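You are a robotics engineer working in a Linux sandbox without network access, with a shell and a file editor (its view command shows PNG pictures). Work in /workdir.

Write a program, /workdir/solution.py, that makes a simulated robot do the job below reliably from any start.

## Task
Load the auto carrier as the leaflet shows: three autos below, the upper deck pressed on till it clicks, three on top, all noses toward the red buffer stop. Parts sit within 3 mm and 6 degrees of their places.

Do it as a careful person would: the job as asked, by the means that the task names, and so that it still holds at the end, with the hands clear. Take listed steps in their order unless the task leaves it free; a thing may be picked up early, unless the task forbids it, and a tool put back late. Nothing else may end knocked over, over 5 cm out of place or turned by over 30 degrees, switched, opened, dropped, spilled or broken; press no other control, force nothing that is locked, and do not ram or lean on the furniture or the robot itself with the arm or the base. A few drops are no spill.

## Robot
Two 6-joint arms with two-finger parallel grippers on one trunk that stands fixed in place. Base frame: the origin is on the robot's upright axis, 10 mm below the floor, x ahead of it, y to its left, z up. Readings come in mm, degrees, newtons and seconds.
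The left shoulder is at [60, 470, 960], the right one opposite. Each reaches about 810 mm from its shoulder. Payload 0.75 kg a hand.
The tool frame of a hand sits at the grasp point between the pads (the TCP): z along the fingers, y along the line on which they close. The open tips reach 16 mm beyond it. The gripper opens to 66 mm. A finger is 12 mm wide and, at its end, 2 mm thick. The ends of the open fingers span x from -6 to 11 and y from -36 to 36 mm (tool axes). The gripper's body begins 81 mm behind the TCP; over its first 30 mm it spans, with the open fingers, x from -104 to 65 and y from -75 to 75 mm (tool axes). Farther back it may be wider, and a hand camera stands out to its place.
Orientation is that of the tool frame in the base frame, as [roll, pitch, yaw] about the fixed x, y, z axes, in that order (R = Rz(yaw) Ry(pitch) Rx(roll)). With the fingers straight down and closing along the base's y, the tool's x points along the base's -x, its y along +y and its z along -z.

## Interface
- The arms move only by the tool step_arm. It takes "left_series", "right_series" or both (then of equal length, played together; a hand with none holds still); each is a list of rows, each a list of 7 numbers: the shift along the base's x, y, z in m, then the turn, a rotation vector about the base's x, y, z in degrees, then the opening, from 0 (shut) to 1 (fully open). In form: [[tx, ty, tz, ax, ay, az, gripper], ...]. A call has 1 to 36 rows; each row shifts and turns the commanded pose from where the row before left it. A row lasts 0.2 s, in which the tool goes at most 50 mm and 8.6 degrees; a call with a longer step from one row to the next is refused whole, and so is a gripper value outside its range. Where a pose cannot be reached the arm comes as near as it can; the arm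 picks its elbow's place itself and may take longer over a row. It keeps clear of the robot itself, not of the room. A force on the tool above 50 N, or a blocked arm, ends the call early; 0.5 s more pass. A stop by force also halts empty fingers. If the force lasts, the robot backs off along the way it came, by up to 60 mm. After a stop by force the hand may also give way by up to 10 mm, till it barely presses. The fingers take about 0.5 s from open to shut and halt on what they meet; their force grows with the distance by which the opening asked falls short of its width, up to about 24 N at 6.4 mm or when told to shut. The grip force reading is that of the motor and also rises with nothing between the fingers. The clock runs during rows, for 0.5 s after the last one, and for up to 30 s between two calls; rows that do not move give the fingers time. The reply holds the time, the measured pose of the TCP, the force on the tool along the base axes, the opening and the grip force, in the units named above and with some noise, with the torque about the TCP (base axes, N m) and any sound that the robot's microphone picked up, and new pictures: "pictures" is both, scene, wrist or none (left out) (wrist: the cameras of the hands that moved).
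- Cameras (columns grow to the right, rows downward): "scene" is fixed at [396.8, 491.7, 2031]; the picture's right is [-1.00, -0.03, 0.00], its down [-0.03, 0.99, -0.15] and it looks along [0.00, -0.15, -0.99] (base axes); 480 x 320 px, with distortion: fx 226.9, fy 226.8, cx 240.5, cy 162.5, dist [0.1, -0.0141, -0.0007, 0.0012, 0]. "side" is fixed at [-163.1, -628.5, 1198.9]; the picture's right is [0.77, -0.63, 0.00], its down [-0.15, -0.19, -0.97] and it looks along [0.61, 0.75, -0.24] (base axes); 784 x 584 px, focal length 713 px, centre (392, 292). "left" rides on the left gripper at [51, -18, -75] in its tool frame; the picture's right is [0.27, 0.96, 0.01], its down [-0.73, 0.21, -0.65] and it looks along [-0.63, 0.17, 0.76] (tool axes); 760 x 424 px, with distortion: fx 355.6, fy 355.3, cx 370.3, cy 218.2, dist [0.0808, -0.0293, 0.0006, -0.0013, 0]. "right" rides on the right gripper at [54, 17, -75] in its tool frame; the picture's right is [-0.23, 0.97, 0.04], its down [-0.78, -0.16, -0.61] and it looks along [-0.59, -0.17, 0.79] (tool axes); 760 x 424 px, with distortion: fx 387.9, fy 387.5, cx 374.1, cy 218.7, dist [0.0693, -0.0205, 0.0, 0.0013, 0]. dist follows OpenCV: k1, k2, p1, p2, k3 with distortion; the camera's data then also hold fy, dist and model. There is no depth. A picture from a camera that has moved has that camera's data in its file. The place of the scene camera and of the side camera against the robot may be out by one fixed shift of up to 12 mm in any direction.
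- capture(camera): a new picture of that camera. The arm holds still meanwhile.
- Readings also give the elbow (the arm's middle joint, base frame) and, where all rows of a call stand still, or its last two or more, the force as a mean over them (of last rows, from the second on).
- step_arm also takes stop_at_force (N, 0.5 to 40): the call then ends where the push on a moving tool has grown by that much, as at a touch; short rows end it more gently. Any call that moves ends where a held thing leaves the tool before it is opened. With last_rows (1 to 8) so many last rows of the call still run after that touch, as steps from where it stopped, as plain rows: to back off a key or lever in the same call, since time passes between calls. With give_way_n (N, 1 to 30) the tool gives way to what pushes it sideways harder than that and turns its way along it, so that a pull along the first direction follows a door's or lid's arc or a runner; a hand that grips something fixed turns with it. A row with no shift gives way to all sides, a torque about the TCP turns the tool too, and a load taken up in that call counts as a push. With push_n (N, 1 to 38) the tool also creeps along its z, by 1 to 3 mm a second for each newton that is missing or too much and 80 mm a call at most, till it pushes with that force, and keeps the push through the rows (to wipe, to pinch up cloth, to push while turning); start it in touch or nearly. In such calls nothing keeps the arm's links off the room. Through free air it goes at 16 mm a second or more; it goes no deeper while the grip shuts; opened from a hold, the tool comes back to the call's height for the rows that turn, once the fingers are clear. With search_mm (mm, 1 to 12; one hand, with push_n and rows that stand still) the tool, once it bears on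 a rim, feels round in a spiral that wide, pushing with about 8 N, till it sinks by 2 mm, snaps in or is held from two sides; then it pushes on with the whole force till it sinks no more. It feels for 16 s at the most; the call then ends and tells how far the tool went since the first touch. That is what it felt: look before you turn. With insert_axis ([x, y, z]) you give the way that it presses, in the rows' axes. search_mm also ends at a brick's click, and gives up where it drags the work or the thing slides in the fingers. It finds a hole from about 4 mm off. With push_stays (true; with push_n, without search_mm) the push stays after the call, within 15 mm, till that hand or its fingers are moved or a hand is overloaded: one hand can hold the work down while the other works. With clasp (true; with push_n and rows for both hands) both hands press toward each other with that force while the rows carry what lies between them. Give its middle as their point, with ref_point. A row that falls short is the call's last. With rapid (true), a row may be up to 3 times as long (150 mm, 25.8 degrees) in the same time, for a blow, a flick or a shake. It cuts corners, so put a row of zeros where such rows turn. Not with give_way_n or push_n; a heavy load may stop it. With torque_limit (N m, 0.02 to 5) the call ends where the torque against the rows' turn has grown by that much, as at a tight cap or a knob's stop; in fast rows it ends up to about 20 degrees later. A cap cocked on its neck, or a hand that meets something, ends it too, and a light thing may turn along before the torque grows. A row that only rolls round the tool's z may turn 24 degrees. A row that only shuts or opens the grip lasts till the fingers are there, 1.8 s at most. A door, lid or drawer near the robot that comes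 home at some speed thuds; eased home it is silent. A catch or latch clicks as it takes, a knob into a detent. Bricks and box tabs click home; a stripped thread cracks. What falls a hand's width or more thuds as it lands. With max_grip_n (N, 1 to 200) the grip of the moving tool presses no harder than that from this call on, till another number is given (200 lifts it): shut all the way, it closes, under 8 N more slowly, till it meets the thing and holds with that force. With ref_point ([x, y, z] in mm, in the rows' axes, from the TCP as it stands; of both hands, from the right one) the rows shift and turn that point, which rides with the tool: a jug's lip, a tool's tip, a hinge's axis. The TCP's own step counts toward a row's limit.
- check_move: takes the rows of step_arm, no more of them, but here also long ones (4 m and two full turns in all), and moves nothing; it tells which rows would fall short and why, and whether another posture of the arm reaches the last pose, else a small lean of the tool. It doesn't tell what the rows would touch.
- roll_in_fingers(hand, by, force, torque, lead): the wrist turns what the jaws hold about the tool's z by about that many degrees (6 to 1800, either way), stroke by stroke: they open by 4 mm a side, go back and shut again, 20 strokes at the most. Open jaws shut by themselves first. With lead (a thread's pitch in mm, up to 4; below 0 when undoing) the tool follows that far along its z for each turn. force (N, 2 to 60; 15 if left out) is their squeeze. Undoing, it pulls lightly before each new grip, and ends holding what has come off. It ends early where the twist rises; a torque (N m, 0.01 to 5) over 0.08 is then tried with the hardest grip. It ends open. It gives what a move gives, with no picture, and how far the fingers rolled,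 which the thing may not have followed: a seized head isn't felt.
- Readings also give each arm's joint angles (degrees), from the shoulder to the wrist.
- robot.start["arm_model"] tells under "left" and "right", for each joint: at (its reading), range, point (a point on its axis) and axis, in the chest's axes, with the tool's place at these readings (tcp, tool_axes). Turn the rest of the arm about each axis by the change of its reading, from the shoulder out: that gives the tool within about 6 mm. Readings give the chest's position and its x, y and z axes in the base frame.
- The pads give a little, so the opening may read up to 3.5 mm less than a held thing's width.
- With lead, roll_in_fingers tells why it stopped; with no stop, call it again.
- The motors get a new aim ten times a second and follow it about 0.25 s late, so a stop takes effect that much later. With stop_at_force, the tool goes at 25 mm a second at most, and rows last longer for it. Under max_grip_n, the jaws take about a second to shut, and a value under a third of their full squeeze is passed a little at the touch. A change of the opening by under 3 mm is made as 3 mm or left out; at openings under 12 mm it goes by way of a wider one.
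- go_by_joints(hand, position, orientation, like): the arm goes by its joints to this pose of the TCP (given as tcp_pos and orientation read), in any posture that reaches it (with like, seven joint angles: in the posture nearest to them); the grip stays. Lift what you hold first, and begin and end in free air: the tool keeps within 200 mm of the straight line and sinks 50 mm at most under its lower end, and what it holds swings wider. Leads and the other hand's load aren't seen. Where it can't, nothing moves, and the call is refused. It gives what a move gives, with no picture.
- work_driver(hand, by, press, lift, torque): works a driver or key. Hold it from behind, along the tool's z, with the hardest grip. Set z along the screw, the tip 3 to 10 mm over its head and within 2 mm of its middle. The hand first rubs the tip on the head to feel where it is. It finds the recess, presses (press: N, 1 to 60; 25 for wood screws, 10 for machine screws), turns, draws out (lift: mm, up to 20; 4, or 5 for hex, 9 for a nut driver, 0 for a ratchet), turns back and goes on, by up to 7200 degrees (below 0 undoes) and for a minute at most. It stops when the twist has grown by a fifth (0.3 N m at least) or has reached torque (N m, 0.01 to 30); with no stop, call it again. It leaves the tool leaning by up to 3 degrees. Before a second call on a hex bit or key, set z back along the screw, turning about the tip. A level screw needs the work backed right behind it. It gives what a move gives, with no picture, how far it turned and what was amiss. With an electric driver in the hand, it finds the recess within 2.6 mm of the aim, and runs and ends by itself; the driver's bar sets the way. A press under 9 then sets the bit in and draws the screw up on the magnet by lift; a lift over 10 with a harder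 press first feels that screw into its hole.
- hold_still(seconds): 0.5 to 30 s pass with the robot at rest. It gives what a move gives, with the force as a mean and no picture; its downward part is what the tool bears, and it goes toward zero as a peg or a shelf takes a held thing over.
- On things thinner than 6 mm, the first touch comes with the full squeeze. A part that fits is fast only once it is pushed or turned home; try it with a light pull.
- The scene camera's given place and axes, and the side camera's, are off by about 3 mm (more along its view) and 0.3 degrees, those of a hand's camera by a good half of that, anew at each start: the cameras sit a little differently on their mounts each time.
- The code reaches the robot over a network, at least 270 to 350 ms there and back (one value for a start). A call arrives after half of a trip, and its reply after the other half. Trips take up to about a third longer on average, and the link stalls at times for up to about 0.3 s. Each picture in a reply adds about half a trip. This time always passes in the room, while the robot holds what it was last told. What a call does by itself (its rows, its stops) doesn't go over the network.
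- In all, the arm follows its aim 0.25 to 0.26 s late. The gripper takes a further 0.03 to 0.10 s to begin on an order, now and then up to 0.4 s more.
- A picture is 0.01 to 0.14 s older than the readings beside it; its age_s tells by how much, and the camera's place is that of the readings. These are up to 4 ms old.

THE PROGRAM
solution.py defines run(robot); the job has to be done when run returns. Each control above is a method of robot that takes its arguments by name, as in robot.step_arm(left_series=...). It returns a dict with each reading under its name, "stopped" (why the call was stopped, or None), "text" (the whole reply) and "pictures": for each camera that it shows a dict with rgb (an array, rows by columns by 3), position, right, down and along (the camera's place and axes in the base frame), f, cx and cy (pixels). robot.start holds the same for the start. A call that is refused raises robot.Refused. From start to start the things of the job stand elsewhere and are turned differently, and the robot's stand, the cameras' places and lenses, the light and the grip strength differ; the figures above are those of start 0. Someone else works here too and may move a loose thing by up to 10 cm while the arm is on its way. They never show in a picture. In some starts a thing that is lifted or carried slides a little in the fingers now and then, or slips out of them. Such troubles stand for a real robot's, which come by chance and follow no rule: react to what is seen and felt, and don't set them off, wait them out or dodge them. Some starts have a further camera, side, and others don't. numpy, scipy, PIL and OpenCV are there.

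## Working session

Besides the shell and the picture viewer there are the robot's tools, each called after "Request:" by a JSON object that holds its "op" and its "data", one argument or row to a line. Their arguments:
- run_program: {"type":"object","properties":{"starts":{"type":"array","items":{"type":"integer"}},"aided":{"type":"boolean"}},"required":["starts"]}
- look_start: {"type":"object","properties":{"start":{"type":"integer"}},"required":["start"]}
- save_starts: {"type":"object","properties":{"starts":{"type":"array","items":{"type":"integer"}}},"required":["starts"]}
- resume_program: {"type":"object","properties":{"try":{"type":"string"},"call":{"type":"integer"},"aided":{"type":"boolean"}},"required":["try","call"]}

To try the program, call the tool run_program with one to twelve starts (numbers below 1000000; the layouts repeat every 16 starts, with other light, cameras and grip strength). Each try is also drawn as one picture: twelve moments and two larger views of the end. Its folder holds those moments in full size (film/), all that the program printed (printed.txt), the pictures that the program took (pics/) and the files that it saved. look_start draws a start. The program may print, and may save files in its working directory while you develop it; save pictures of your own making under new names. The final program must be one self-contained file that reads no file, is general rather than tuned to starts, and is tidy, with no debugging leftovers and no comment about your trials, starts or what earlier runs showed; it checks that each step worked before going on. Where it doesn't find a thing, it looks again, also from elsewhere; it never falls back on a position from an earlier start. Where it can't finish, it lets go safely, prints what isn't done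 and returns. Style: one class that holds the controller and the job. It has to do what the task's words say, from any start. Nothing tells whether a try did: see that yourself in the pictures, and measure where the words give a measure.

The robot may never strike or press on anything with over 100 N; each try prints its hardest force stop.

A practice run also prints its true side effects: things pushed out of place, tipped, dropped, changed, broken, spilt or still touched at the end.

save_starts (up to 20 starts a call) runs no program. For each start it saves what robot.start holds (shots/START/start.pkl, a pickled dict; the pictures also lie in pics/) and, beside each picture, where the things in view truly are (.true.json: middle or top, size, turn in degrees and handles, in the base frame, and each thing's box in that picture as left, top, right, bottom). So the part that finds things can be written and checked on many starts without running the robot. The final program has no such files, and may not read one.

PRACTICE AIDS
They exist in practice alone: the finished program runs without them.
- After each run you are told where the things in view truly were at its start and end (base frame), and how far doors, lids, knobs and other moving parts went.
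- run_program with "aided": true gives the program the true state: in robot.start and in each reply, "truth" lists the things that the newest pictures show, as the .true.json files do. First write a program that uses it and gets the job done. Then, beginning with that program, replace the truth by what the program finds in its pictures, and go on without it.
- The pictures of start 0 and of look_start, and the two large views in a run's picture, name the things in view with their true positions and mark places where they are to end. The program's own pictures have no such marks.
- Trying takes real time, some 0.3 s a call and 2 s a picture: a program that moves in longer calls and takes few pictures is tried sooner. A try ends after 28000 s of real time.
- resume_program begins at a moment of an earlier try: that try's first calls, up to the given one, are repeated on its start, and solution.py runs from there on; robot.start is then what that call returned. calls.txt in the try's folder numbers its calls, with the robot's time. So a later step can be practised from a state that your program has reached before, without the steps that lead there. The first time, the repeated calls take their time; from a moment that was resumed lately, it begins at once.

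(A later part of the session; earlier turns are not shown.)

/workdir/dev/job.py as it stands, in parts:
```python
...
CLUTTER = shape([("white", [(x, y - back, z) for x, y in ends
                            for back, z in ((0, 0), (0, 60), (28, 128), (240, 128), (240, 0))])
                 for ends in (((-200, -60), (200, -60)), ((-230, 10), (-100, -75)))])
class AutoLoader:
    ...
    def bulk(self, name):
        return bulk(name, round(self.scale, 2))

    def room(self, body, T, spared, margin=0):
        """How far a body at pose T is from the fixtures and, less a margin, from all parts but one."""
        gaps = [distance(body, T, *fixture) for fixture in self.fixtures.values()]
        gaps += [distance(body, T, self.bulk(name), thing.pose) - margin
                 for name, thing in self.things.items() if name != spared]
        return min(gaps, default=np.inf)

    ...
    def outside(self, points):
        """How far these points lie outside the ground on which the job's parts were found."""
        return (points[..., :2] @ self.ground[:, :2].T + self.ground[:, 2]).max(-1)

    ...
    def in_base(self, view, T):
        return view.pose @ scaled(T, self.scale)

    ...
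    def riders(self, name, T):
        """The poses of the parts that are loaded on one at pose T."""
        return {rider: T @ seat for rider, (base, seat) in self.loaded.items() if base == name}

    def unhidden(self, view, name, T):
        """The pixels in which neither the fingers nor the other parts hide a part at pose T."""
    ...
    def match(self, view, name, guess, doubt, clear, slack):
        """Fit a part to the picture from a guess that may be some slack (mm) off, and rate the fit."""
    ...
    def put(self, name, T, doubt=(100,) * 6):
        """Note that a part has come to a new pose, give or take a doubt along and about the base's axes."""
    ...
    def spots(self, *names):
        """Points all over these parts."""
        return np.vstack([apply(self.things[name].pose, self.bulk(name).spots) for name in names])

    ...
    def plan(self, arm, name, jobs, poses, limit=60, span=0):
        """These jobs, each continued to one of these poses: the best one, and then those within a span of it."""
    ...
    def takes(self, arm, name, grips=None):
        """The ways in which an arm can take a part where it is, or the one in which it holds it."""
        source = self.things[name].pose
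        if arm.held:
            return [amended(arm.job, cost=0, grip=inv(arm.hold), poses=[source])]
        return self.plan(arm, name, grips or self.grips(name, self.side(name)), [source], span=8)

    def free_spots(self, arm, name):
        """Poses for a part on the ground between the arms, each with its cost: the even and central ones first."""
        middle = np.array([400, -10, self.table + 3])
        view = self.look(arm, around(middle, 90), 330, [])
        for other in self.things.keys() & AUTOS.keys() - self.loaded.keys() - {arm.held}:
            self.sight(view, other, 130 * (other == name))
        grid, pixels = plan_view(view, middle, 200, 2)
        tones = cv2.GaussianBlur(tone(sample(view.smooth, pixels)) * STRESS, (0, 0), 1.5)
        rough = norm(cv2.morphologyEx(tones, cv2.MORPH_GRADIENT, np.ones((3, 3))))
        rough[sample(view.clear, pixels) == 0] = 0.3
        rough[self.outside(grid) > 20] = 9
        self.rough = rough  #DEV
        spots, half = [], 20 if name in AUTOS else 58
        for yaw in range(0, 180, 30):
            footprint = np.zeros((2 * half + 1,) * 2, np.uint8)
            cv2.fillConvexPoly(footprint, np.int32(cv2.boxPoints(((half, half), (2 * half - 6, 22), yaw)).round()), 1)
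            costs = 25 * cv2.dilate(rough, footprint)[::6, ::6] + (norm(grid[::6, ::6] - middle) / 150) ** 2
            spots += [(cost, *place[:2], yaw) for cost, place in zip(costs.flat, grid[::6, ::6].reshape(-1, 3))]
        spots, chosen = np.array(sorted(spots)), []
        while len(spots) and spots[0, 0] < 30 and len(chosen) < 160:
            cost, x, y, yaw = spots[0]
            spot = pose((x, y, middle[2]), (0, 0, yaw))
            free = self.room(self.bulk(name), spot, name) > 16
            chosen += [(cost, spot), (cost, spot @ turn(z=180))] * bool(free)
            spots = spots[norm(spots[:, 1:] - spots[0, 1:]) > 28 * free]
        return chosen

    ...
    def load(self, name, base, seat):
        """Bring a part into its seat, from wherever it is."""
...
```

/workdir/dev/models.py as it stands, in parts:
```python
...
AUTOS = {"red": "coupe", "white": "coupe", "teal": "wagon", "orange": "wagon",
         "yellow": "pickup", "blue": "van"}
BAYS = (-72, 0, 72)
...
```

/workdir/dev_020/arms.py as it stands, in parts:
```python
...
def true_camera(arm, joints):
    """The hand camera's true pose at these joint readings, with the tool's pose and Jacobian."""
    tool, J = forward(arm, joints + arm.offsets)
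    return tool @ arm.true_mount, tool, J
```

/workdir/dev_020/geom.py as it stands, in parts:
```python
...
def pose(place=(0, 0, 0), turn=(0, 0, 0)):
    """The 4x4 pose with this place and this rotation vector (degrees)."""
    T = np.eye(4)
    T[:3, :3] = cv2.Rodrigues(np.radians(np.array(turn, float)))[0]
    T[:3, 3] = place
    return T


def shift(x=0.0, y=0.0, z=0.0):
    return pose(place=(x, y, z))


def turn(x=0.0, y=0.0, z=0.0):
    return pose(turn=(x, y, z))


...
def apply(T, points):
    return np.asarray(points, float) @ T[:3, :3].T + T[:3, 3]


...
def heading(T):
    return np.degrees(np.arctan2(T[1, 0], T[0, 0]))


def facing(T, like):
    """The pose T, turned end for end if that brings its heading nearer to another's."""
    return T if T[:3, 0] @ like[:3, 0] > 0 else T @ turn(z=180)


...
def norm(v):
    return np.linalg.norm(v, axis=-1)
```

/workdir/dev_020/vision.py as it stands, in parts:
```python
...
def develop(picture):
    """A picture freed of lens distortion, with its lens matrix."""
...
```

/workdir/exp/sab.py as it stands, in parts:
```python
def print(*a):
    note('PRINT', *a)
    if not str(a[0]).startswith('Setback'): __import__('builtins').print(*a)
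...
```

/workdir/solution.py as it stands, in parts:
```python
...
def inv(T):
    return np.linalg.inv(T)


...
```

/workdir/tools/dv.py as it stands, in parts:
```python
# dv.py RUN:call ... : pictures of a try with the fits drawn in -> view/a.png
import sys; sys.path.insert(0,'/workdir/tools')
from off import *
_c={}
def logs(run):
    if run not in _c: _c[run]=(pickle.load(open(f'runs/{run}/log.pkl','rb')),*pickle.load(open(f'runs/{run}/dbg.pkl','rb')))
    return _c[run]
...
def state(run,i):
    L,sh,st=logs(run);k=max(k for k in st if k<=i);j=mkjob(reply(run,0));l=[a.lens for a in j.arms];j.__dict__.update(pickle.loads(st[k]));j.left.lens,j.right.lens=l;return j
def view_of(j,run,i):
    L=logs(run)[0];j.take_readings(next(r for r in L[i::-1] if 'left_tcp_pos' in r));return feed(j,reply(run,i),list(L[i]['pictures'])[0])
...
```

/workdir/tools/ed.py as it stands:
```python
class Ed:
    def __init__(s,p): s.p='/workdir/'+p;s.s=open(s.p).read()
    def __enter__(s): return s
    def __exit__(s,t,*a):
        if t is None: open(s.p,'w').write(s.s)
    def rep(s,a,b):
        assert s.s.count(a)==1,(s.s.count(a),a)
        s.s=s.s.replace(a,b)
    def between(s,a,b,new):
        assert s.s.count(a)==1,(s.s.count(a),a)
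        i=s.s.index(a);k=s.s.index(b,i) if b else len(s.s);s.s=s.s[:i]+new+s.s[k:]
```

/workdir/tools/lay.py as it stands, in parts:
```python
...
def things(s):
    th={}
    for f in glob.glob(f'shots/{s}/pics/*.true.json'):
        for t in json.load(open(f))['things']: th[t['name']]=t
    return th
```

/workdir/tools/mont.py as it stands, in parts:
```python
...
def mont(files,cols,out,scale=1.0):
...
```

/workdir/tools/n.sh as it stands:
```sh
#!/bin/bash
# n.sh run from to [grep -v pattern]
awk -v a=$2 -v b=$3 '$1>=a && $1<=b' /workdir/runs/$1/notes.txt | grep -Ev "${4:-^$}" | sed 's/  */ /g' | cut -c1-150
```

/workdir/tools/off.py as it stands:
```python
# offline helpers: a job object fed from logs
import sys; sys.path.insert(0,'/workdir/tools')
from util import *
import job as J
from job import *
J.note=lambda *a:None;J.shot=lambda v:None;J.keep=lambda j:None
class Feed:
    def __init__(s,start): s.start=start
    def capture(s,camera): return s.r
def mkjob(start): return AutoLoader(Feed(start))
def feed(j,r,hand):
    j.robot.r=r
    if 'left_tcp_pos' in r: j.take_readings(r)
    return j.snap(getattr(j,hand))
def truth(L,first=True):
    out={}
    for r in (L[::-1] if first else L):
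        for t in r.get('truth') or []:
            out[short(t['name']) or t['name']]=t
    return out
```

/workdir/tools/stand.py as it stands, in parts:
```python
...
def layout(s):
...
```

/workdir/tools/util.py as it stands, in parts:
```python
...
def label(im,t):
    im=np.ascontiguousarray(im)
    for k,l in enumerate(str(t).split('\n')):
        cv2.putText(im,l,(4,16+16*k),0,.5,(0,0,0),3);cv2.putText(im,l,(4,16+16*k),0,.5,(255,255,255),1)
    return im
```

```bash
cd /workdir && export OMP_NUM_THREADS=1 OPENBLAS_NUM_THREADS=1 && cat tools/build.py && cat dev/head.py && ls runs | tail -40 && cat tools/tap.py 2>/dev/null | head -80; cat dev/models.py
```

```text
# build.py final | dev [extra.py] [out]
import sys,re
def build(mode,extra=None):
    rd=lambda f:open('/workdir/'+f).read()
    head=rd('dev/head.py') if __import__('os').path.exists('/workdir/dev/head.py') else ''
    parts=[head+rd('dev/geom.py').split('# ---- BEGIN\n')[0].rstrip()]
    for f in ['geom','vision','models','leaflet','arms','job']:
        try: parts.append(rd(f'dev/{f}.py').split('# ---- BEGIN\n')[1].rstrip())
        except FileNotFoundError: pass
    s='\n\n\n'.join(parts)+'\n'
    if mode=='final': return ''.join(l for l in s.splitlines(True) if not l.rstrip().endswith('#DEV'))
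    s+=rd('tools/tap.py')
    s+=rd(extra) if extra else '\nmain = run\n'
    return s+'\ndef run(robot): tapped(robot, main)\n'
if __name__=='__main__':
    open('/workdir/solution.py','w').write(build(sys.argv[1],*sys.argv[2:3]))
"""Loads the model auto carrier as its leaflet shows: three autos below, the upper deck, three on top.

The hand cameras read the leaflet and find the parts, by laying models of them on the pictures.
All sightings together also tell how the arms differ from their readings, how large the parts are
and how high the table is. The left arm loads; the right one brings it what it cannot take itself.
Each part is looked at in its seat, and is taken up again if it does not sit right.

Lengths are in mm, angles in degrees and forces in N. Poses are 4x4 matrices.
"""

017_start38
017_start39
017_start40
017_start42
018_start33
018_start35
018_start37
018_start38
018_start39
018_start40
018_start41
018_start43
019_start44
019_start45
019_start46
019_start47
019_start48
019_start49
019_start50
019_start51
019_start52
019_start53
019_start54
019_start56
020_start53
020_start55
020_start57
020_start58
020_start59
020_start60
020_start61
020_start62
020_start63
020_start64
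020_start65
020_start66
021_start55
021_start57
021_start60
021_start62
# ---- BEGIN
import pickle, time, traceback
NOTES = []
TAP = Record(calls=[], views=None, shots={}, states={})
def keep(j):
    lens = [vars(a).pop('lens') for a in j.arms]
    TAP.states[len(TAP.calls)] = pickle.dumps({k: v for k, v in vars(j).items() if k not in ('robot', 'rough', 'fits')})
    j.left.lens, j.right.lens = lens
np.set_printoptions(suppress=True, precision=2, linewidth=220)
def note(*a):
    NOTES.append('%d ' % len(TAP.calls) + ' '.join('%.2f' % x if isinstance(x, (float, np.floating)) else str(x) for x in a))
def shot(view):
    view.call = len(TAP.calls)
    TAP.shots[view.call] = (view.pose, view.fits)
    if TAP.views is not None: TAP.views.append(view)
def packed(reply):
    out = dict(reply); out['pictures'] = {}
    for k, v in (reply.get('pictures') or {}).items():
        j = cv2.imencode('.jpg', np.asarray(v['rgb'])[..., ::-1], [cv2.IMWRITE_JPEG_QUALITY, 96, cv2.IMWRITE_JPEG_SAMPLING_FACTOR, cv2.IMWRITE_JPEG_SAMPLING_FACTOR_444])[1]
        out['pictures'][k] = dict(v, rgb=j)
    return out
def unpacked(reply):
    return dict(reply, pictures={k: dict(v, rgb=np.ascontiguousarray(cv2.imdecode(v['rgb'], 1)[..., ::-1])) for k, v in reply['pictures'].items()})
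class Tap:
    def __init__(s, robot):
        s.r = robot; s.Refused = robot.Refused; TAP.calls.clear(); NOTES.clear()
        s.first = packed(robot.start); s.start = unpacked(s.first)
    def __getattr__(s, name):
        def call(**kw):
            rep = packed(getattr(s.r, name)(**kw)); rep['call'] = (name, kw); TAP.calls.append(rep)
            return unpacked(rep)
        return call
def tapped(robot, main):
    t = Tap(robot); t0 = time.time(); c0 = time.process_time()
    try: main(t)
    except Exception: print(traceback.format_exc()[-90:]); note(traceback.format_exc())
    finally:
        pickle.dump([t.first] + TAP.calls, open('log.pkl', 'wb')); pickle.dump((TAP.shots, TAP.states), open('dbg.pkl', 'wb')); open('notes.txt', 'w').write('\n'.join(NOTES) + '\n')
        print('calls', len(TAP.calls), 'pics', sum(bool(c['pictures']) for c in TAP.calls), 'real %.0f cpu %.0f' % (time.time() - t0, time.process_time() - c0))
from vision import *
# ---- BEGIN
# ------------------------------------------- the parts, at nominal size

AUTOS = {"red": "coupe", "white": "coupe", "teal": "wagon", "orange": "wagon",
         "yellow": "pickup", "blue": "van"}
BAYS = (-72, 0, 72)
DECK_FLOOR = 22.5


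def title(name):
    return f"{name} {AUTOS[name]}" if name in AUTOS else name


def bay_solids(z):
    """The chocks and rails of three bays on a floor at this height."""
    solids = []
    for x in BAYS:
        for side in (1, -1):
            chock = [(19.4, 0), (21.4, 2.3), (24.0, 2.3), (24.0, 0)]
            rail = [(11.4, 0), (13.1, 3.5), (12.6, 0)]
            solids += [("chock", across(*[(x + side * a, 11.5, z + h) for a, h in chock])),
                       ("chock", [(x + end * 21.6, side * y, z + h) for end in (1, -1) for y, h in rail])]
    return solids


def carrier_solids():
    """The carrier on its plinth: origin in the middle of its floor, x toward the buffer stop."""
    solids = [("plinth", slab(0, 0, 150, 34.8, -32.0, -19.1)), ("floor", slab(0, 0, 117.1, 17.0, -1, 0)),
              ("oxide", slab(0, 0, 118.1, 18.3, -5.0, -0.7)), ("buffer", slab(131.3, 0, 1.7, 14.0, -6.8, 1.4))]
    for side in (1, -1):
        strut = [(131.0, 2.6), (133.0, 2.6), (145.5, -13.2), (133.0, -13.2)]
        solids.append(("buffer", [(x, side * y, z) for y in (7.4, 10.1) for x, z in strut]))
        solids += [("oxide", slab(end * 108, side * 14.4, 3.4, 3.4, 0, 4.2)) for end in (1, -1)]
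    return solids + bay_solids(0)


def deck_solids():
    """The upper deck: origin under its middle, level with its feet. The sills are dark on the inside."""
    solids = [("floor", slab(0, 0, 113.9, 15.35, DECK_FLOOR - 1, DECK_FLOOR))]
    for side in (1, -1):
        solids += [("sill", slab(0, side * 16.3, 113.9, 0.95, 16.9, 25.7)),
                   ("floor", slab(0, side * 15.3, 113.9, 0.05, DECK_FLOOR, 25.7))]
        solids += [("sill", slab(x, side * 14.4, 1.4, 1.4, 0.0, 20)) for x in (-108, -36, 36, 108)]
    return solids + bay_solids(DECK_FLOOR)


def auto_solids(paint):
    """An auto: origin on the ground between its wheels, x toward its nose."""
    kind = AUTOS[paint]
    back, roof_back, roof_front, front, top = {
        "coupe": (-25.0, -9.3, 4.2, 9.0, 16.1), "wagon": (-26.5, -24.6, 6.1, 10.8, 16.3),
        "pickup": (-4.3, -3.9, 7.2, 11.0, 15.7), "van": (-27.1, -25.8, 6.5, 11.0, 16.1)}[kind]
    flank, belt, roof = 10.8, 8.5, 8.7
    low, waist = 3.1, 11.6

    def section(x, height):
        return (x, flank, low), (x, flank, 8.3), (x, belt, height)

    def window(corners, inward):
        return "glass", [np.add(c, np.multiply(inward, k / 10)) for c in corners for k in (-1, 1)]

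    nose = [(28.4, 8.0, 4.0), (28.4, 8.0, 10.0), *section(25.6, 10.8), *section(11, waist)]
    solids = [(paint, across((back, belt, waist), (roof_back, roof, top),
                             (roof_front, roof, top), (front, belt, waist))),
              window(across((front, roof, waist), (roof_front, roof - 1, top)), (-1, 0, -1))]
    if kind != "van":
        solids.append(window(across((back, roof, waist), (roof_back, roof - 1, top)), (1, 0, -1)))
    if kind == "wagon":
        solids.append(("white", slab(-9.25, 0, 15.35, 8.6, top - 1 / 4, top + 1 / 8)))
    if kind == "pickup":
        solids += [(paint, across(*nose, *section(back, waist))), ("load bed", slab(-15.5, 0, 11, 9.2, 4, 7.4)),
                   (paint, slab(-27.1, 0, 0.7, 9.6, low, 11.0))]
        solids += [(paint, slab(-15.5, side * 9.9, 11, 0.7, low, 11.0)) for side in (1, -1)]
    else:
        solids.append((paint, across(*nose, *section(-26.5, waist), (-28.0, 9.0, low), (-28.0, 9.0, 10.0))))
    foot, head = (-1.4, -1.4) if kind == "van" else (back + 1.5, roof_back + 1.0)
    pane = [(foot, belt, waist), (head, roof, top), (roof_front - 1, roof, top), (front - 1, belt, waist)]
    rim = np.radians(np.arange(15, 360, 30))
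    for side in (1, -1):
        solids.append(window([(x, side * y, z) for x, y, z in pane], (0, -side, 0)))
        for axle in (17, -17):
            for colour, radius, out in (("tyre", 4.1, 1), ("white", 2.8, 2)):
                solids.append((colour, [(axle + radius * np.cos(a), side * y, 4.3 + radius * np.sin(a))
                                        for a in rim for y in (7 + out, flank + out / 10)]))
    return solids


BODIES = {"carrier": shape(carrier_solids()), "deck": shape(deck_solids()),
          **{name: shape(auto_solids(name)) for name in AUTOS}}
```

```bash
cd /workdir && export OMP_NUM_THREADS=1 OPENBLAS_NUM_THREADS=1 && cat > tools/jumps.py <<'E'
# true jumps of the carrier etc. (by the other worker) in all aided runs
import pickle,glob,numpy as np,sys
for f in sorted(glob.glob('runs/0[12]*/log.pkl')):
    try: L=pickle.load(open(f,'rb'))
    except Exception: continue
    last={}
    for i,r in enumerate(L):
        for t in r.get('truth') or []:
            if 'yaw' not in t: continue
            n=t['name'];v=np.r_[t['centre'],t['yaw']]
            if n in last and ('model' not in n and 'deck' not in n) and np.linalg.norm((v-last[n][1])[:2])>14:
                d=(v-last[n][1]);a=np.radians(v[3])
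                print(f[5:-8],last[n][0],i,n,d.round(),'along %.0f across %.0f'%(d[0]*np.cos(a)+d[1]*np.sin(a),-d[0]*np.sin(a)+d[1]*np.cos(a)))
            last[n]=(i,v)
E
python3 tools/jumps.py
```

```text
019_start53 128 129 auto carrier [ 54.  70.  -1. -38.] along 51 across -72
021_start57 43 44 auto carrier [ 18. -54.   0.   1.] along -57 across -1
```

```bash
cd /workdir && export OMP_NUM_THREADS=1 OPENBLAS_NUM_THREADS=1 && cat > tools/alias.py <<'E'
# alias.py RUN...: merits of the base at its fitted pose and one bay either way
import sys; sys.path.insert(0,'/workdir/tools')
from dv import *
import dv
for run in sys.argv[1:]:
    run=run.replace('runs/','')
    L,sh,st=logs(run)
    for c in sorted(sh):
        if c<=min(st): continue
        vp,fits=sh[c]
        fd=dict(fits)
        j=None
        for base in ('carrier','deck'):
            if base not in fd: continue
            if j is None: j=state(run,c);v=view_of(j,run,c);v.pose=vp
            if base=='deck' and 'carrier' not in j.loaded: continue
            j.put(base,j.in_base(v,fd[base]))
            for n,T in fits:
                if n!=base: j.loaded.pop(n,None);j.put(n,j.in_base(v,T))
            out=[]
            for bay in (0,-72,72):
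                T=j.things[base].pose@shift(bay*j.scale)
                f=j.match(v,base,T,(2,2,1,.7,.7,1.5),j.unhidden(v,base,T),4);out.append(f)
            r=max(out[1].merit,out[2].merit)/max(out[0].merit,1e-3)
            print(run,c,base,len(j.riders(base,np.eye(4))),[n for n in fd if n!=base],' | '.join('%.2f %.2f %3d %4.1f'%(f.share,f.paint,f.count,f.merit) for f in out),'ratio %.2f'%r,flush=True)
    dv._c.clear()
E
(python3 tools/alias.py runs/021_start57 runs/020_start5* runs/021_start6* > /tmp/al1.txt 2>&1 &  python3 tools/alias.py runs/020_start6* > /tmp/al2.txt 2>&1; wait); head -40 /tmp/al1.txt; cat /tmp/al?.txt | wc -l; cat /tmp/al?.txt | grep -v 021_start57 | awk '{print $NF, $0}' | sort -rn | head -24 | cut -d' ' -f2-
```

```text
021_start57 52 carrier 0 ['red'] 0.42 0.59 161  3.2 | 0.51 0.63 202  4.6 | 0.54 0.68 114  3.9 ratio 1.45
021_start57 56 carrier 0 ['red'] 0.55 0.66 156  4.5 | 0.62 0.67 158  5.3 | 0.48 0.68  92  3.1 ratio 1.17
021_start57 59 carrier 0 ['red'] 0.45 0.64 141  3.5 | 0.53 0.64 146  4.2 | 0.43 0.70  77  2.6 ratio 1.20
021_start57 64 carrier 0 ['red'] 0.31 0.50 217  2.3 | 0.42 0.60 280  4.2 | 0.27 0.52 141  1.7 ratio 1.84
021_start57 67 carrier 0 ['red'] 0.40 0.63 272  4.2 | 0.41 0.65 353  5.0 | 0.38 0.66 189  3.4 ratio 1.21
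021_start57 69 carrier 0 ['red'] 0.26 0.65 108  1.8 | 0.37 0.65 253  3.9 | 0.23 0.65  60  1.1 ratio 2.20
021_start57 80 carrier 0 ['red'] 0.41 0.58 159  3.0 | 0.42 0.61 157  3.3 | 0.35 0.57  88  1.9 ratio 1.09
021_start57 83 carrier 0 ['red'] 0.41 0.58 167  3.1 | 0.50 0.61 182  4.1 | 0.39 0.61 109  2.5 ratio 1.35
021_start57 85 carrier 0 ['red'] 0.46 0.62 189  3.9 | 0.86 0.73 327 11.3 | 0.41 0.64 110  2.8 ratio 2.88
021_start57 90 carrier 0 ['red'] 0.35 0.52 258  2.9 | 0.44 0.61 289  4.6 | 0.29 0.54 156  2.0 ratio 1.58
021_start57 93 carrier 0 ['red'] 0.44 0.70 299  5.4 | 0.42 0.68 359  5.5 | 0.43 0.66 209  4.1 ratio 1.02
021_start57 121 carrier 1 ['teal'] 0.38 0.69 116  2.8 | 0.42 0.56 165  3.0 | 0.34 0.67  61  1.8 ratio 1.07
021_start57 125 carrier 1 ['teal'] 0.58 0.70 105  4.2 | 0.44 0.55 132  2.8 | 0.32 0.61  64  1.5 ratio 0.66
021_start57 130 carrier 1 ['teal'] 0.34 0.66 205  3.2 | 0.36 0.59 266  3.4 | 0.28 0.61 118  1.9 ratio 1.07
021_start57 159 carrier 2 ['yellow'] 0.12 0.33  30  0.1 | 0.23 0.30  44  0.4 | 0.13 0.35  27  0.1 ratio 2.92
021_start57 161 carrier 2 [] 0.48 0.66 125  3.5 | 0.22 0.51  74  1.0 | 0.15 0.43  54  0.5 ratio 0.28
021_start57 163 carrier 2 ['yellow'] 0.64 0.74 177  6.3 | 0.47 0.36 106  1.7 | 0.39 0.63 103  2.5 ratio 0.40
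021_start57 169 carrier 2 ['yellow'] 0.66 0.74 163  6.3 | 0.40 0.27  72  0.9 | 0.42 0.66  93  2.7 ratio 0.42
021_start57 175 carrier 2 ['yellow'] 0.66 0.76 142  6.0 | 0.40 0.30  62  0.9 | 0.42 0.63  83  2.4 ratio 0.40
021_start57 184 carrier 2 ['yellow'] 0.72 0.75 146  6.5 | 0.44 0.46  58  1.5 | 0.47 0.60  88  2.7 ratio 0.41
021_start57 226 carrier 2 ['yellow'] 0.77 0.65 115  5.4 | 0.37 0.58  65  1.7 | 0.23 0.44  84  0.9 ratio 0.32
021_start57 230 carrier 2 ['yellow'] 0.64 0.65 128  4.7 | 0.30 0.62  36  0.8 | 0.29 0.51  93  1.4 ratio 0.31
021_start57 235 carrier 2 ['yellow'] 0.65 0.68 255  7.1 | 0.39 0.60  75  2.0 | 0.26 0.45 158  1.5 ratio 0.28
021_start57 237 carrier 2 ['red'] 0.68 0.70 486 10.6 | 0.42 0.60 190  3.4 | 0.42 0.57 162  3.1 ratio 0.32
021_start57 246 carrier 2 ['red'] 0.65 0.73 147  5.8 | 0.45 0.66 111  3.1 | 0.75 0.79 172  7.7 ratio 1.34
021_start57 250 carrier 2 ['red'] 0.67 0.69 142  5.5 | 0.61 0.66 102  4.1 | 0.67 0.79 104  5.4 ratio 0.99
021_start57 255 carrier 2 ['red'] 0.49 0.66 254  5.2 | 0.34 0.59 203  2.9 | 0.61 0.67 265  6.7 ratio 1.30
021_start57 269 carrier 2 ['teal'] 0.60 0.79 121  5.3 | 0.39 0.65 117  2.8 | 0.68 0.82  77  4.9 ratio 0.94
021_start57 274 carrier 2 ['teal'] 0.54 0.77  91  4.0 | 0.37 0.55 129  2.3 | 0.58 0.76  79  3.9 ratio 0.99
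021_start57 276 carrier 2 ['teal'] 0.54 0.76  93  3.9 | 0.39 0.58 131  2.6 | 0.60 0.79  77  4.2 ratio 1.06
021_start57 281 carrier 2 ['teal'] 0.50 0.77  87  3.6 | 0.34 0.60 116  2.2 | 0.59 0.79  73  4.0 ratio 1.11
021_start57 284 carrier 2 ['teal'] 0.53 0.78  88  3.9 | 0.34 0.60 113  2.2 | 0.59 0.78  77  4.1 ratio 1.05
021_start57 290 carrier 2 ['teal'] 0.56 0.79  92  4.2 | 0.35 0.62 122  2.4 | 0.62 0.78  79  4.3 ratio 1.01
021_start57 295 carrier 2 ['teal'] 0.48 0.74 226  5.4 | 0.36 0.56 225  3.0 | 0.40 0.63 173  3.3 ratio 0.62
021_start57 297 carrier 2 ['yellow'] 0.53 0.74 268  6.4 | 0.31 0.58 130  2.1 | 0.36 0.63 185  3.1 ratio 0.48
021_start57 299 carrier 2 ['red'] 0.52 0.74 177  5.2 | 0.27 0.60 142  1.9 | 0.33 0.59  64  1.6 ratio 0.38
021_start57 328 carrier 3 ['deck'] 0.44 0.51  85  2.1 | 0.28 0.51  41  0.8 | 0.23 0.53  35  0.5 ratio 0.37
021_start57 351 carrier 2 ['yellow'] 0.25 0.37  26  0.3 | 0.27 0.38  18  0.2 | 0.12 0.25  32  0.1 ratio 0.68
021_start57 353 carrier 2 ['red'] 0.47 0.58  84  2.5 | 0.17 0.42  69  0.6 | 0.17 0.53  20  0.2 ratio 0.23
021_start57 355 carrier 2 ['teal'] 0.51 0.58 181  4.0 | 0.44 0.54  87  2.2 | 0.25 0.46  63  0.9 ratio 0.55
444
020_start55 238 deck 2 ['white'] 0.53 0.72  84  3.5 | 0.32 0.45  96  1.4 | 0.89 0.76  77  5.9 ratio 1.71
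020_start55 233 deck 2 ['white'] 0.72 0.81 104  5.9 | 0.37 0.54  99  2.0 | 0.96 0.86  90  7.9 ratio 1.33
020_start63 250 deck 2 ['white'] 0.41 0.59  58  1.8 | 0.27 0.39  56  0.8 | 0.47 0.77  47  2.4 ratio 1.29
021_start62 239 carrier 3 ['deck'] 0.52 0.55  96  2.8 | 0.32 0.42 106  1.4 | 0.58 0.64  89  3.5 ratio 1.24
020_start60 54 carrier 0 ['red'] 0.48 0.76 390  7.2 | 0.35 0.67 271  3.8 | 0.57 0.79 331  8.1 ratio 1.13
021_start62 191 carrier 2 ['orange'] 0.44 0.41  60  1.4 | 0.32 0.39  53  0.9 | 0.47 0.40  68  1.6 ratio 1.10
021_start60 56 carrier 0 ['red'] 0.49 0.77 387  7.4 | 0.35 0.67 269  3.8 | 0.57 0.79 323  8.1 ratio 1.10
020_start65 233 deck 3 ['teal'] 0.66 0.74 116  5.3 | 0.37 0.36  90  1.3 | 0.71 0.75 118  5.8 ratio 1.10
020_start53 286 deck 2 ['white'] 0.63 0.74 128  5.3 | 0.54 0.61 148  4.1 | 0.79 0.84  78  5.9 ratio 1.10
020_start57 173 carrier 3 ['deck'] 0.49 0.63  93  3.0 | 0.50 0.66  94  3.2 | 0.35 0.57  92  1.9 ratio 1.07
020_start65 158 deck 1 ['blue'] 0.72 0.80 228  8.7 | 0.74 0.83 225  9.2 | 0.75 0.85 175  8.4 ratio 1.06
020_start59 138 carrier 3 ['deck'] 0.41 0.66  90  2.6 | 0.41 0.70  86  2.7 | 0.28 0.59  72  1.4 ratio 1.05
020_start60 199 deck 1 ['blue'] 0.63 0.72 186  6.2 | 0.55 0.61 174  4.4 | 0.71 0.81 129  6.5 ratio 1.04
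020_start59 211 deck 2 ['white'] 0.62 0.72 139  5.3 | 0.50 0.40 202  2.8 | 0.86 0.78  68  5.5 ratio 1.04
020_start59 219 deck 2 ['white'] 0.61 0.72 142  5.3 | 0.50 0.39 197  2.8 | 0.85 0.77  68  5.4 ratio 1.03
020_start58 215 deck 1 ['blue'] 0.82 0.69 265  9.1 | 0.84 0.70 254  9.4 | 0.70 0.65 167  5.8 ratio 1.03
020_start61 275 deck 3 ['teal'] 0.53 0.48 134  3.0 | 0.51 0.41 147  2.6 | 0.63 0.49  95  3.0 ratio 1.02
020_start60 207 deck 1 ['blue'] 0.76 0.73 531 12.9 | 0.62 0.59 393  7.2 | 0.83 0.79 396 13.1 ratio 1.02
020_start55 243 deck 2 ['white'] 0.66 0.67 286  7.6 | 0.41 0.36 222  2.2 | 0.67 0.77 220  7.7 ratio 1.02
020_start65 154 deck 1 ['blue'] 0.68 0.80 245  8.5 | 0.68 0.80 238  8.4 | 0.73 0.83 197  8.6 ratio 1.01
020_start61 120 carrier 2 ['yellow'] 0.29 0.50  57  1.1 | 0.19 0.32  63  0.5 | 0.30 0.50  53  1.1 ratio 1.01
021_start60 168 carrier 2 ['red'] 0.12 0.71  17  0.1 | 0.12 0.69  17  0.1 | 0.09 0.59  11  0.0 ratio 1.00
020_start59 69 carrier 1 ['teal'] 0.49 0.79  96  3.8 | 0.33 0.63 104  2.1 | 0.63 0.79  58  3.8 ratio 1.00
020_start66 177 carrier 3 ['deck'] 0.63 0.69  94  4.2 | 0.67 0.65  93  4.2 | 0.41 0.60  95  2.4 ratio 0.99
```

```bash
cd /workdir && export OMP_NUM_THREADS=1 OPENBLAS_NUM_THREADS=1 && tools/n.sh 021_start57 340 400 drive | cut -c1-150 | tail -22; ls runs/021_start57/film; cat tools/stand.py | head -60; python3 - <<'E'
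import sys; sys.path.insert(0,'tools')
from dv import *
ims=[]
for s in range(16):
    im=cv2.imread(glob.glob(f'shots/{s}/pics/*scene.png')[0])
    ims.append(label(cv2.resize(im[85:235,160:290],None,fx=3,fy=3,interpolation=cv2.INTER_CUBIC),str(s)))
print(ims[0].shape)
mont(ims,4,'view/a.png')
E
```

```text
389 seated? yellow [-1.43 -0.08 0.01 0.33 0.07 -0.27]
389 seated? red [ 0.9 0.69 1.23 1.16 -1.42 0.22]
389 seated? teal [ 0.06 -1.52 0.49 -9.16 -0.73 3.66]
391 see teal 2 0.86 0.60 406 [-0.21 0.16 1.11 0.16 0.01 0.26] 
391 see carrier 1 0.49 0.71 162 [-0. -0.59 0.84 -0.61 0.14 0.14] 
391 seated? teal [-0.44 -1.61 0.5 -9.15 -0.76 3.66]
393 see teal 2 0.89 0.75 502 [ 0.75 0.33 -0.46 0.63 -0.76 -0.1 ] 
393 see carrier 1 0.64 0.75 243 [ 0.51 -0.35 -0.37 0.22 0.8 -0.07] 
393 seated? teal [ 0.12 -1.72 0.49 -9.24 -0.76 3.67]
395 see teal 2 0.76 0.60 490 [-0.23 0.1 -0.14 0.09 0.12 -0.13] 
395 see carrier 1 0.63 0.70 185 [-0.16 0.08 -0.1 0.08 0.4 -0.19] 
395 seated? teal [ 0.04 -1.53 0.49 -9.26 -0.75 3.67]
398 see white 1 0.09 0.26 22 [-0.91 -3.36 0.52 0.43 -0.1 0.27] 
398 see orange 1 0.21 0.30 61 [ 3.72 -4. 1.96 2.88 -0.53 1.89] 
398 SETBACK there is no room to put the deck down
398 PRINT Setback: there is no room to put the deck down.
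398 seated? yellow [-1.48 -0.1 0.02 0.25 0.05 -0.27]
398 seated? red [ 0.95 0.66 1.16 1.09 -1.44 0.23]
398 seated? teal [ 0.04 -1.53 0.49 -9.26 -0.75 3.67]
400 see teal 2 0.87 0.62 409 [-0.21 0.26 1.1 0.1 -0.08 0.34] 
400 see carrier 1 0.48 0.71 154 [ 0.01 -0.54 0.7 -0.57 0.36 0.13] 
400 seated? teal [-0.45 -1.61 0.51 -9.25 -0.76 3.67]
00_0s.png
01_39s.png
02_100s.png
03_129s.png
04_195s.png
05_241s.png
06_341s.png
07_433s.png
08_605s.png
09_755s.png
10_994s.png
11_1087s.png
from off import *
f='tools/stands.pkl'
if not os.path.exists(f):
    R={}
    for s in range(16):
        th=things(s);th.update(things(s+16) if 'model auto transporter' not in th else {})
        t=th.get('model auto transporter')
        if not t and s<12:
            t=truth(pickle.load(open(f'runs/008_start{s}/log.pkl','rb'))).get('model auto transporter')
        if t: R[s]=(*t['centre'][:2],t['yaw'])
    pickle.dump(R,open(f,'wb'))
STANDS=pickle.load(open(f,'rb'))
STAND=shape([('red',slab(0,0,110,19,70,129)),('red',slab(0,0,124,45,0,55))])
def layout(s):
    st=pickle.load(open(f'shots/{s}/start.pkl','rb'));j=mkjob(st)
    d={short(n):t for n,t in things(s).items() if short(n)}
    j.scale=d['carrier']['size'][0]/300
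    j.table=true_pose(d['carrier'],j.scale)[2,3]-33*j.scale
    for n,t in d.items(): j.put(n,true_pose(t,j.scale))
    j.stand=s%16 in STANDS and (STAND,pose((*STANDS[s%16][:2],j.table),(0,0,STANDS[s%16][2])))
    return j
(450, 390, 3)
```

View /workdir/view/a.png

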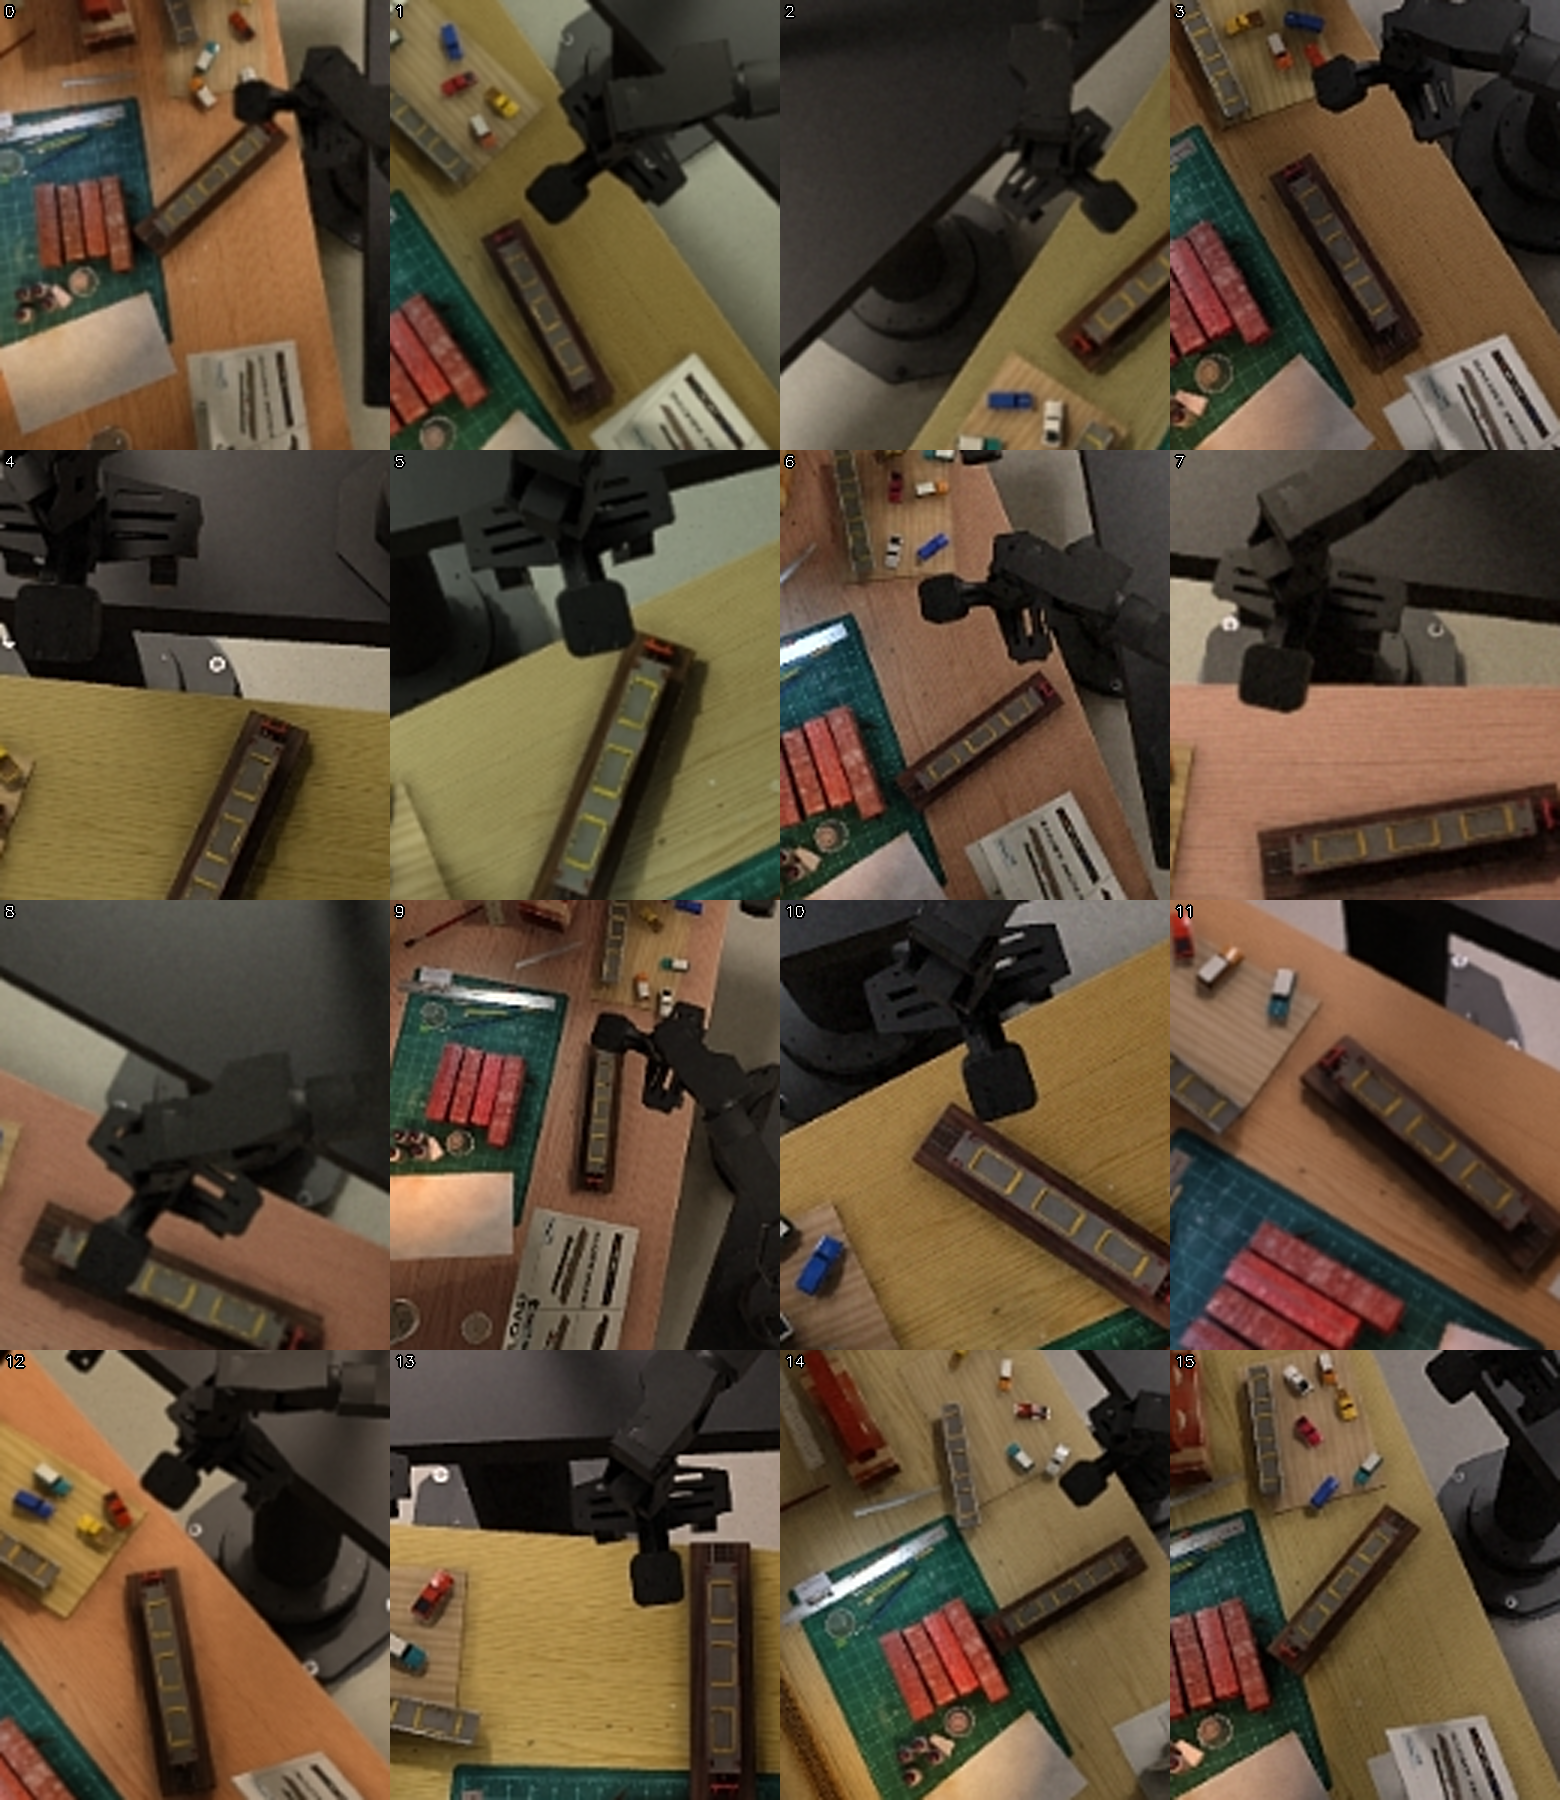

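```bash
cd /workdir && export OMP_NUM_THREADS=1 OPENBLAS_NUM_THREADS=1 && rm -rf dev_021 && cp -r dev dev_021 && python3 - <<'E'
import sys; sys.path.insert(0,'tools')
from ed import Ed
with Ed('dev/job.py') as e:
    e.rep('''        rough[self.outside(grid) > 20] = 9
''','''        rough += np.maximum(self.outside(grid) - 20, 0) / (1 if name in AUTOS else 70)
''')
    e.rep('''            free = self.room(self.bulk(name), spot, name) > 16
''','''            free = self.outside(spot[:3, 3]) < 0 and self.room(self.bulk(name), spot, name) > 16
''')
E
cat > tools/p4.py <<'E'
# is there room to lay the deck aside?
import sys; sys.path.insert(0,'/workdir/tools')
from stand import *
import time
for s in range(int(sys.argv[1]),int(sys.argv[2])):
  out=[]
  for low in (['red','orange','yellow'],['blue','white','teal']):
    j=layout(s)
    if len(j.things)<8: out.append('(%d)'%len(j.things))
    if 'deck' not in j.things: continue
    j.ground=ConvexHull(j.spots(*j.things)[:,:2]).equations
    j.fixtures["clutter"] = CLUTTER, facing(j.things["deck"].pose, turn(z=90))
    C=j.things['carrier'].pose
    for n,b in zip(low,BAYS): j.loaded[n]=('carrier',shift(b*j.scale))
    j.put('carrier',C);j.put('deck',C@shift(z=2))
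    a=j.left;tk=j.takes(a,'deck')
    if not tk: out.append('notake');continue
    a.held,a.job,a.hold='deck',tk[0],inv(tk[0].grip)
    v=develop(j.robot.start['pictures']['left']);v.clear[:]=0;v.pose=true_camera(a,a.joints)[0];v.arm=a;v.fits=[]
    j.look=lambda *x:v;j.sight=lambda *x:None
    t=time.time();sp=j.free_spots(a,'deck');res=None
    for k,(c,spot) in enumerate(sp):
        p=j.plan(a,'deck',j.takes(a,'deck'),[spot],8)
        if p: res='%d c%.1f (%d %d %d) out %d plan %.1f'%(k,c,*spot[:2,3],heading(spot),j.outside(apply(spot,j.bulk('deck').spots)).max(),p[0].cost);break
    out.append('%d spots %s %.1fs'%(len(sp),res,time.time()-t))
  print(s,' | '.join(out),flush=True)
E
(python3 tools/p4.py 0 8 > /tmp/a1 2>&1 & python3 tools/p4.py 8 16 > /tmp/a2 2>&1; wait); cat /tmp/a1 /tmp/a2
```

```text
0 34 spots 2 c8.9 (524 114 29) out 43 plan 2.9 2.1s | 42 spots 1 c7.5 (428 -6 -30) out 23 plan 1.5 2.0s
1 86 spots 3 c7.6 (440 30 -90) out -28 plan 0.8 1.2s | 62 spots 7 c7.9 (488 30 -90) out -21 plan 3.8 1.3s
2 14 spots 13 c13.7 (548 102 -90) out 34 plan 3.8 1.5s | 40 spots 19 c13.7 (548 102 -90) out 34 plan 3.8 1.4s
3 72 spots 3 c8.2 (512 54 -60) out 10 plan 2.0 1.1s | 48 spots 14 c11.0 (464 162 119) out 56 plan 0.5 1.2s
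4 160 spots 3 c7.5 (392 6 -30) out 8 plan 0.2 0.9s | 148 spots 0 c7.5 (380 -30 0) out 5 plan 1.8 1.5s
5 90 spots 3 c7.6 (428 30 -90) out 6 plan 1.1 1.6s | 104 spots 3 c7.9 (464 66 -30) out 14 plan 0.8 1.5s
6 160 spots 2 c7.6 (380 30 90) out 11 plan 2.3 1.2s | 160 spots 0 c7.6 (452 6 0) out 14 plan 3.4 0.5s
7 46 spots 2 c7.6 (392 30 90) out -2 plan 3.7 1.5s | 38 spots 26 c19.5 (392 102 119) out 50 plan 0.3 1.5s
8 4 spots None 1.4s | 34 spots 27 c21.6 (380 -54 -30) out 69 plan 3.6 1.4s
9 46 spots 37 c13.7 (476 66 -30) out 33 plan 0.4 1.4s | 32 spots 1 c7.6 (416 42 -90) out 13 plan 0.1 1.5s
10 56 spots 46 c18.1 (440 18 29) out 51 plan 2.4 1.8s | 156 spots 107 c12.2 (452 -30 -30) out 32 plan 3.7 1.5s
11 54 spots 0 c7.5 (416 -6 29) out 17 plan 3.7 1.6s | 58 spots 1 c7.5 (416 6 -30) out 26 plan 0.6 1.6s
12 32 spots 17 c11.6 (440 -6 -30) out 31 plan 1.8 1.8s | 72 spots None 1.7s
13 160 spots 0 c7.5 (404 -6 0) out 16 plan 1.4 0.5s | 160 spots 3 c7.5 (404 -6 -30) out 10 plan 0.8 0.5s
14 132 spots 1 c7.6 (440 -6 -90) out -13 plan 2.4 1.6s | 160 spots 0 c7.5 (404 -6 0) out 6 plan 1.5 0.9s
15 42 spots None 1.7s | 60 spots 3 c7.7 (464 -42 -30) out 20 plan 2.3 1.6s
```

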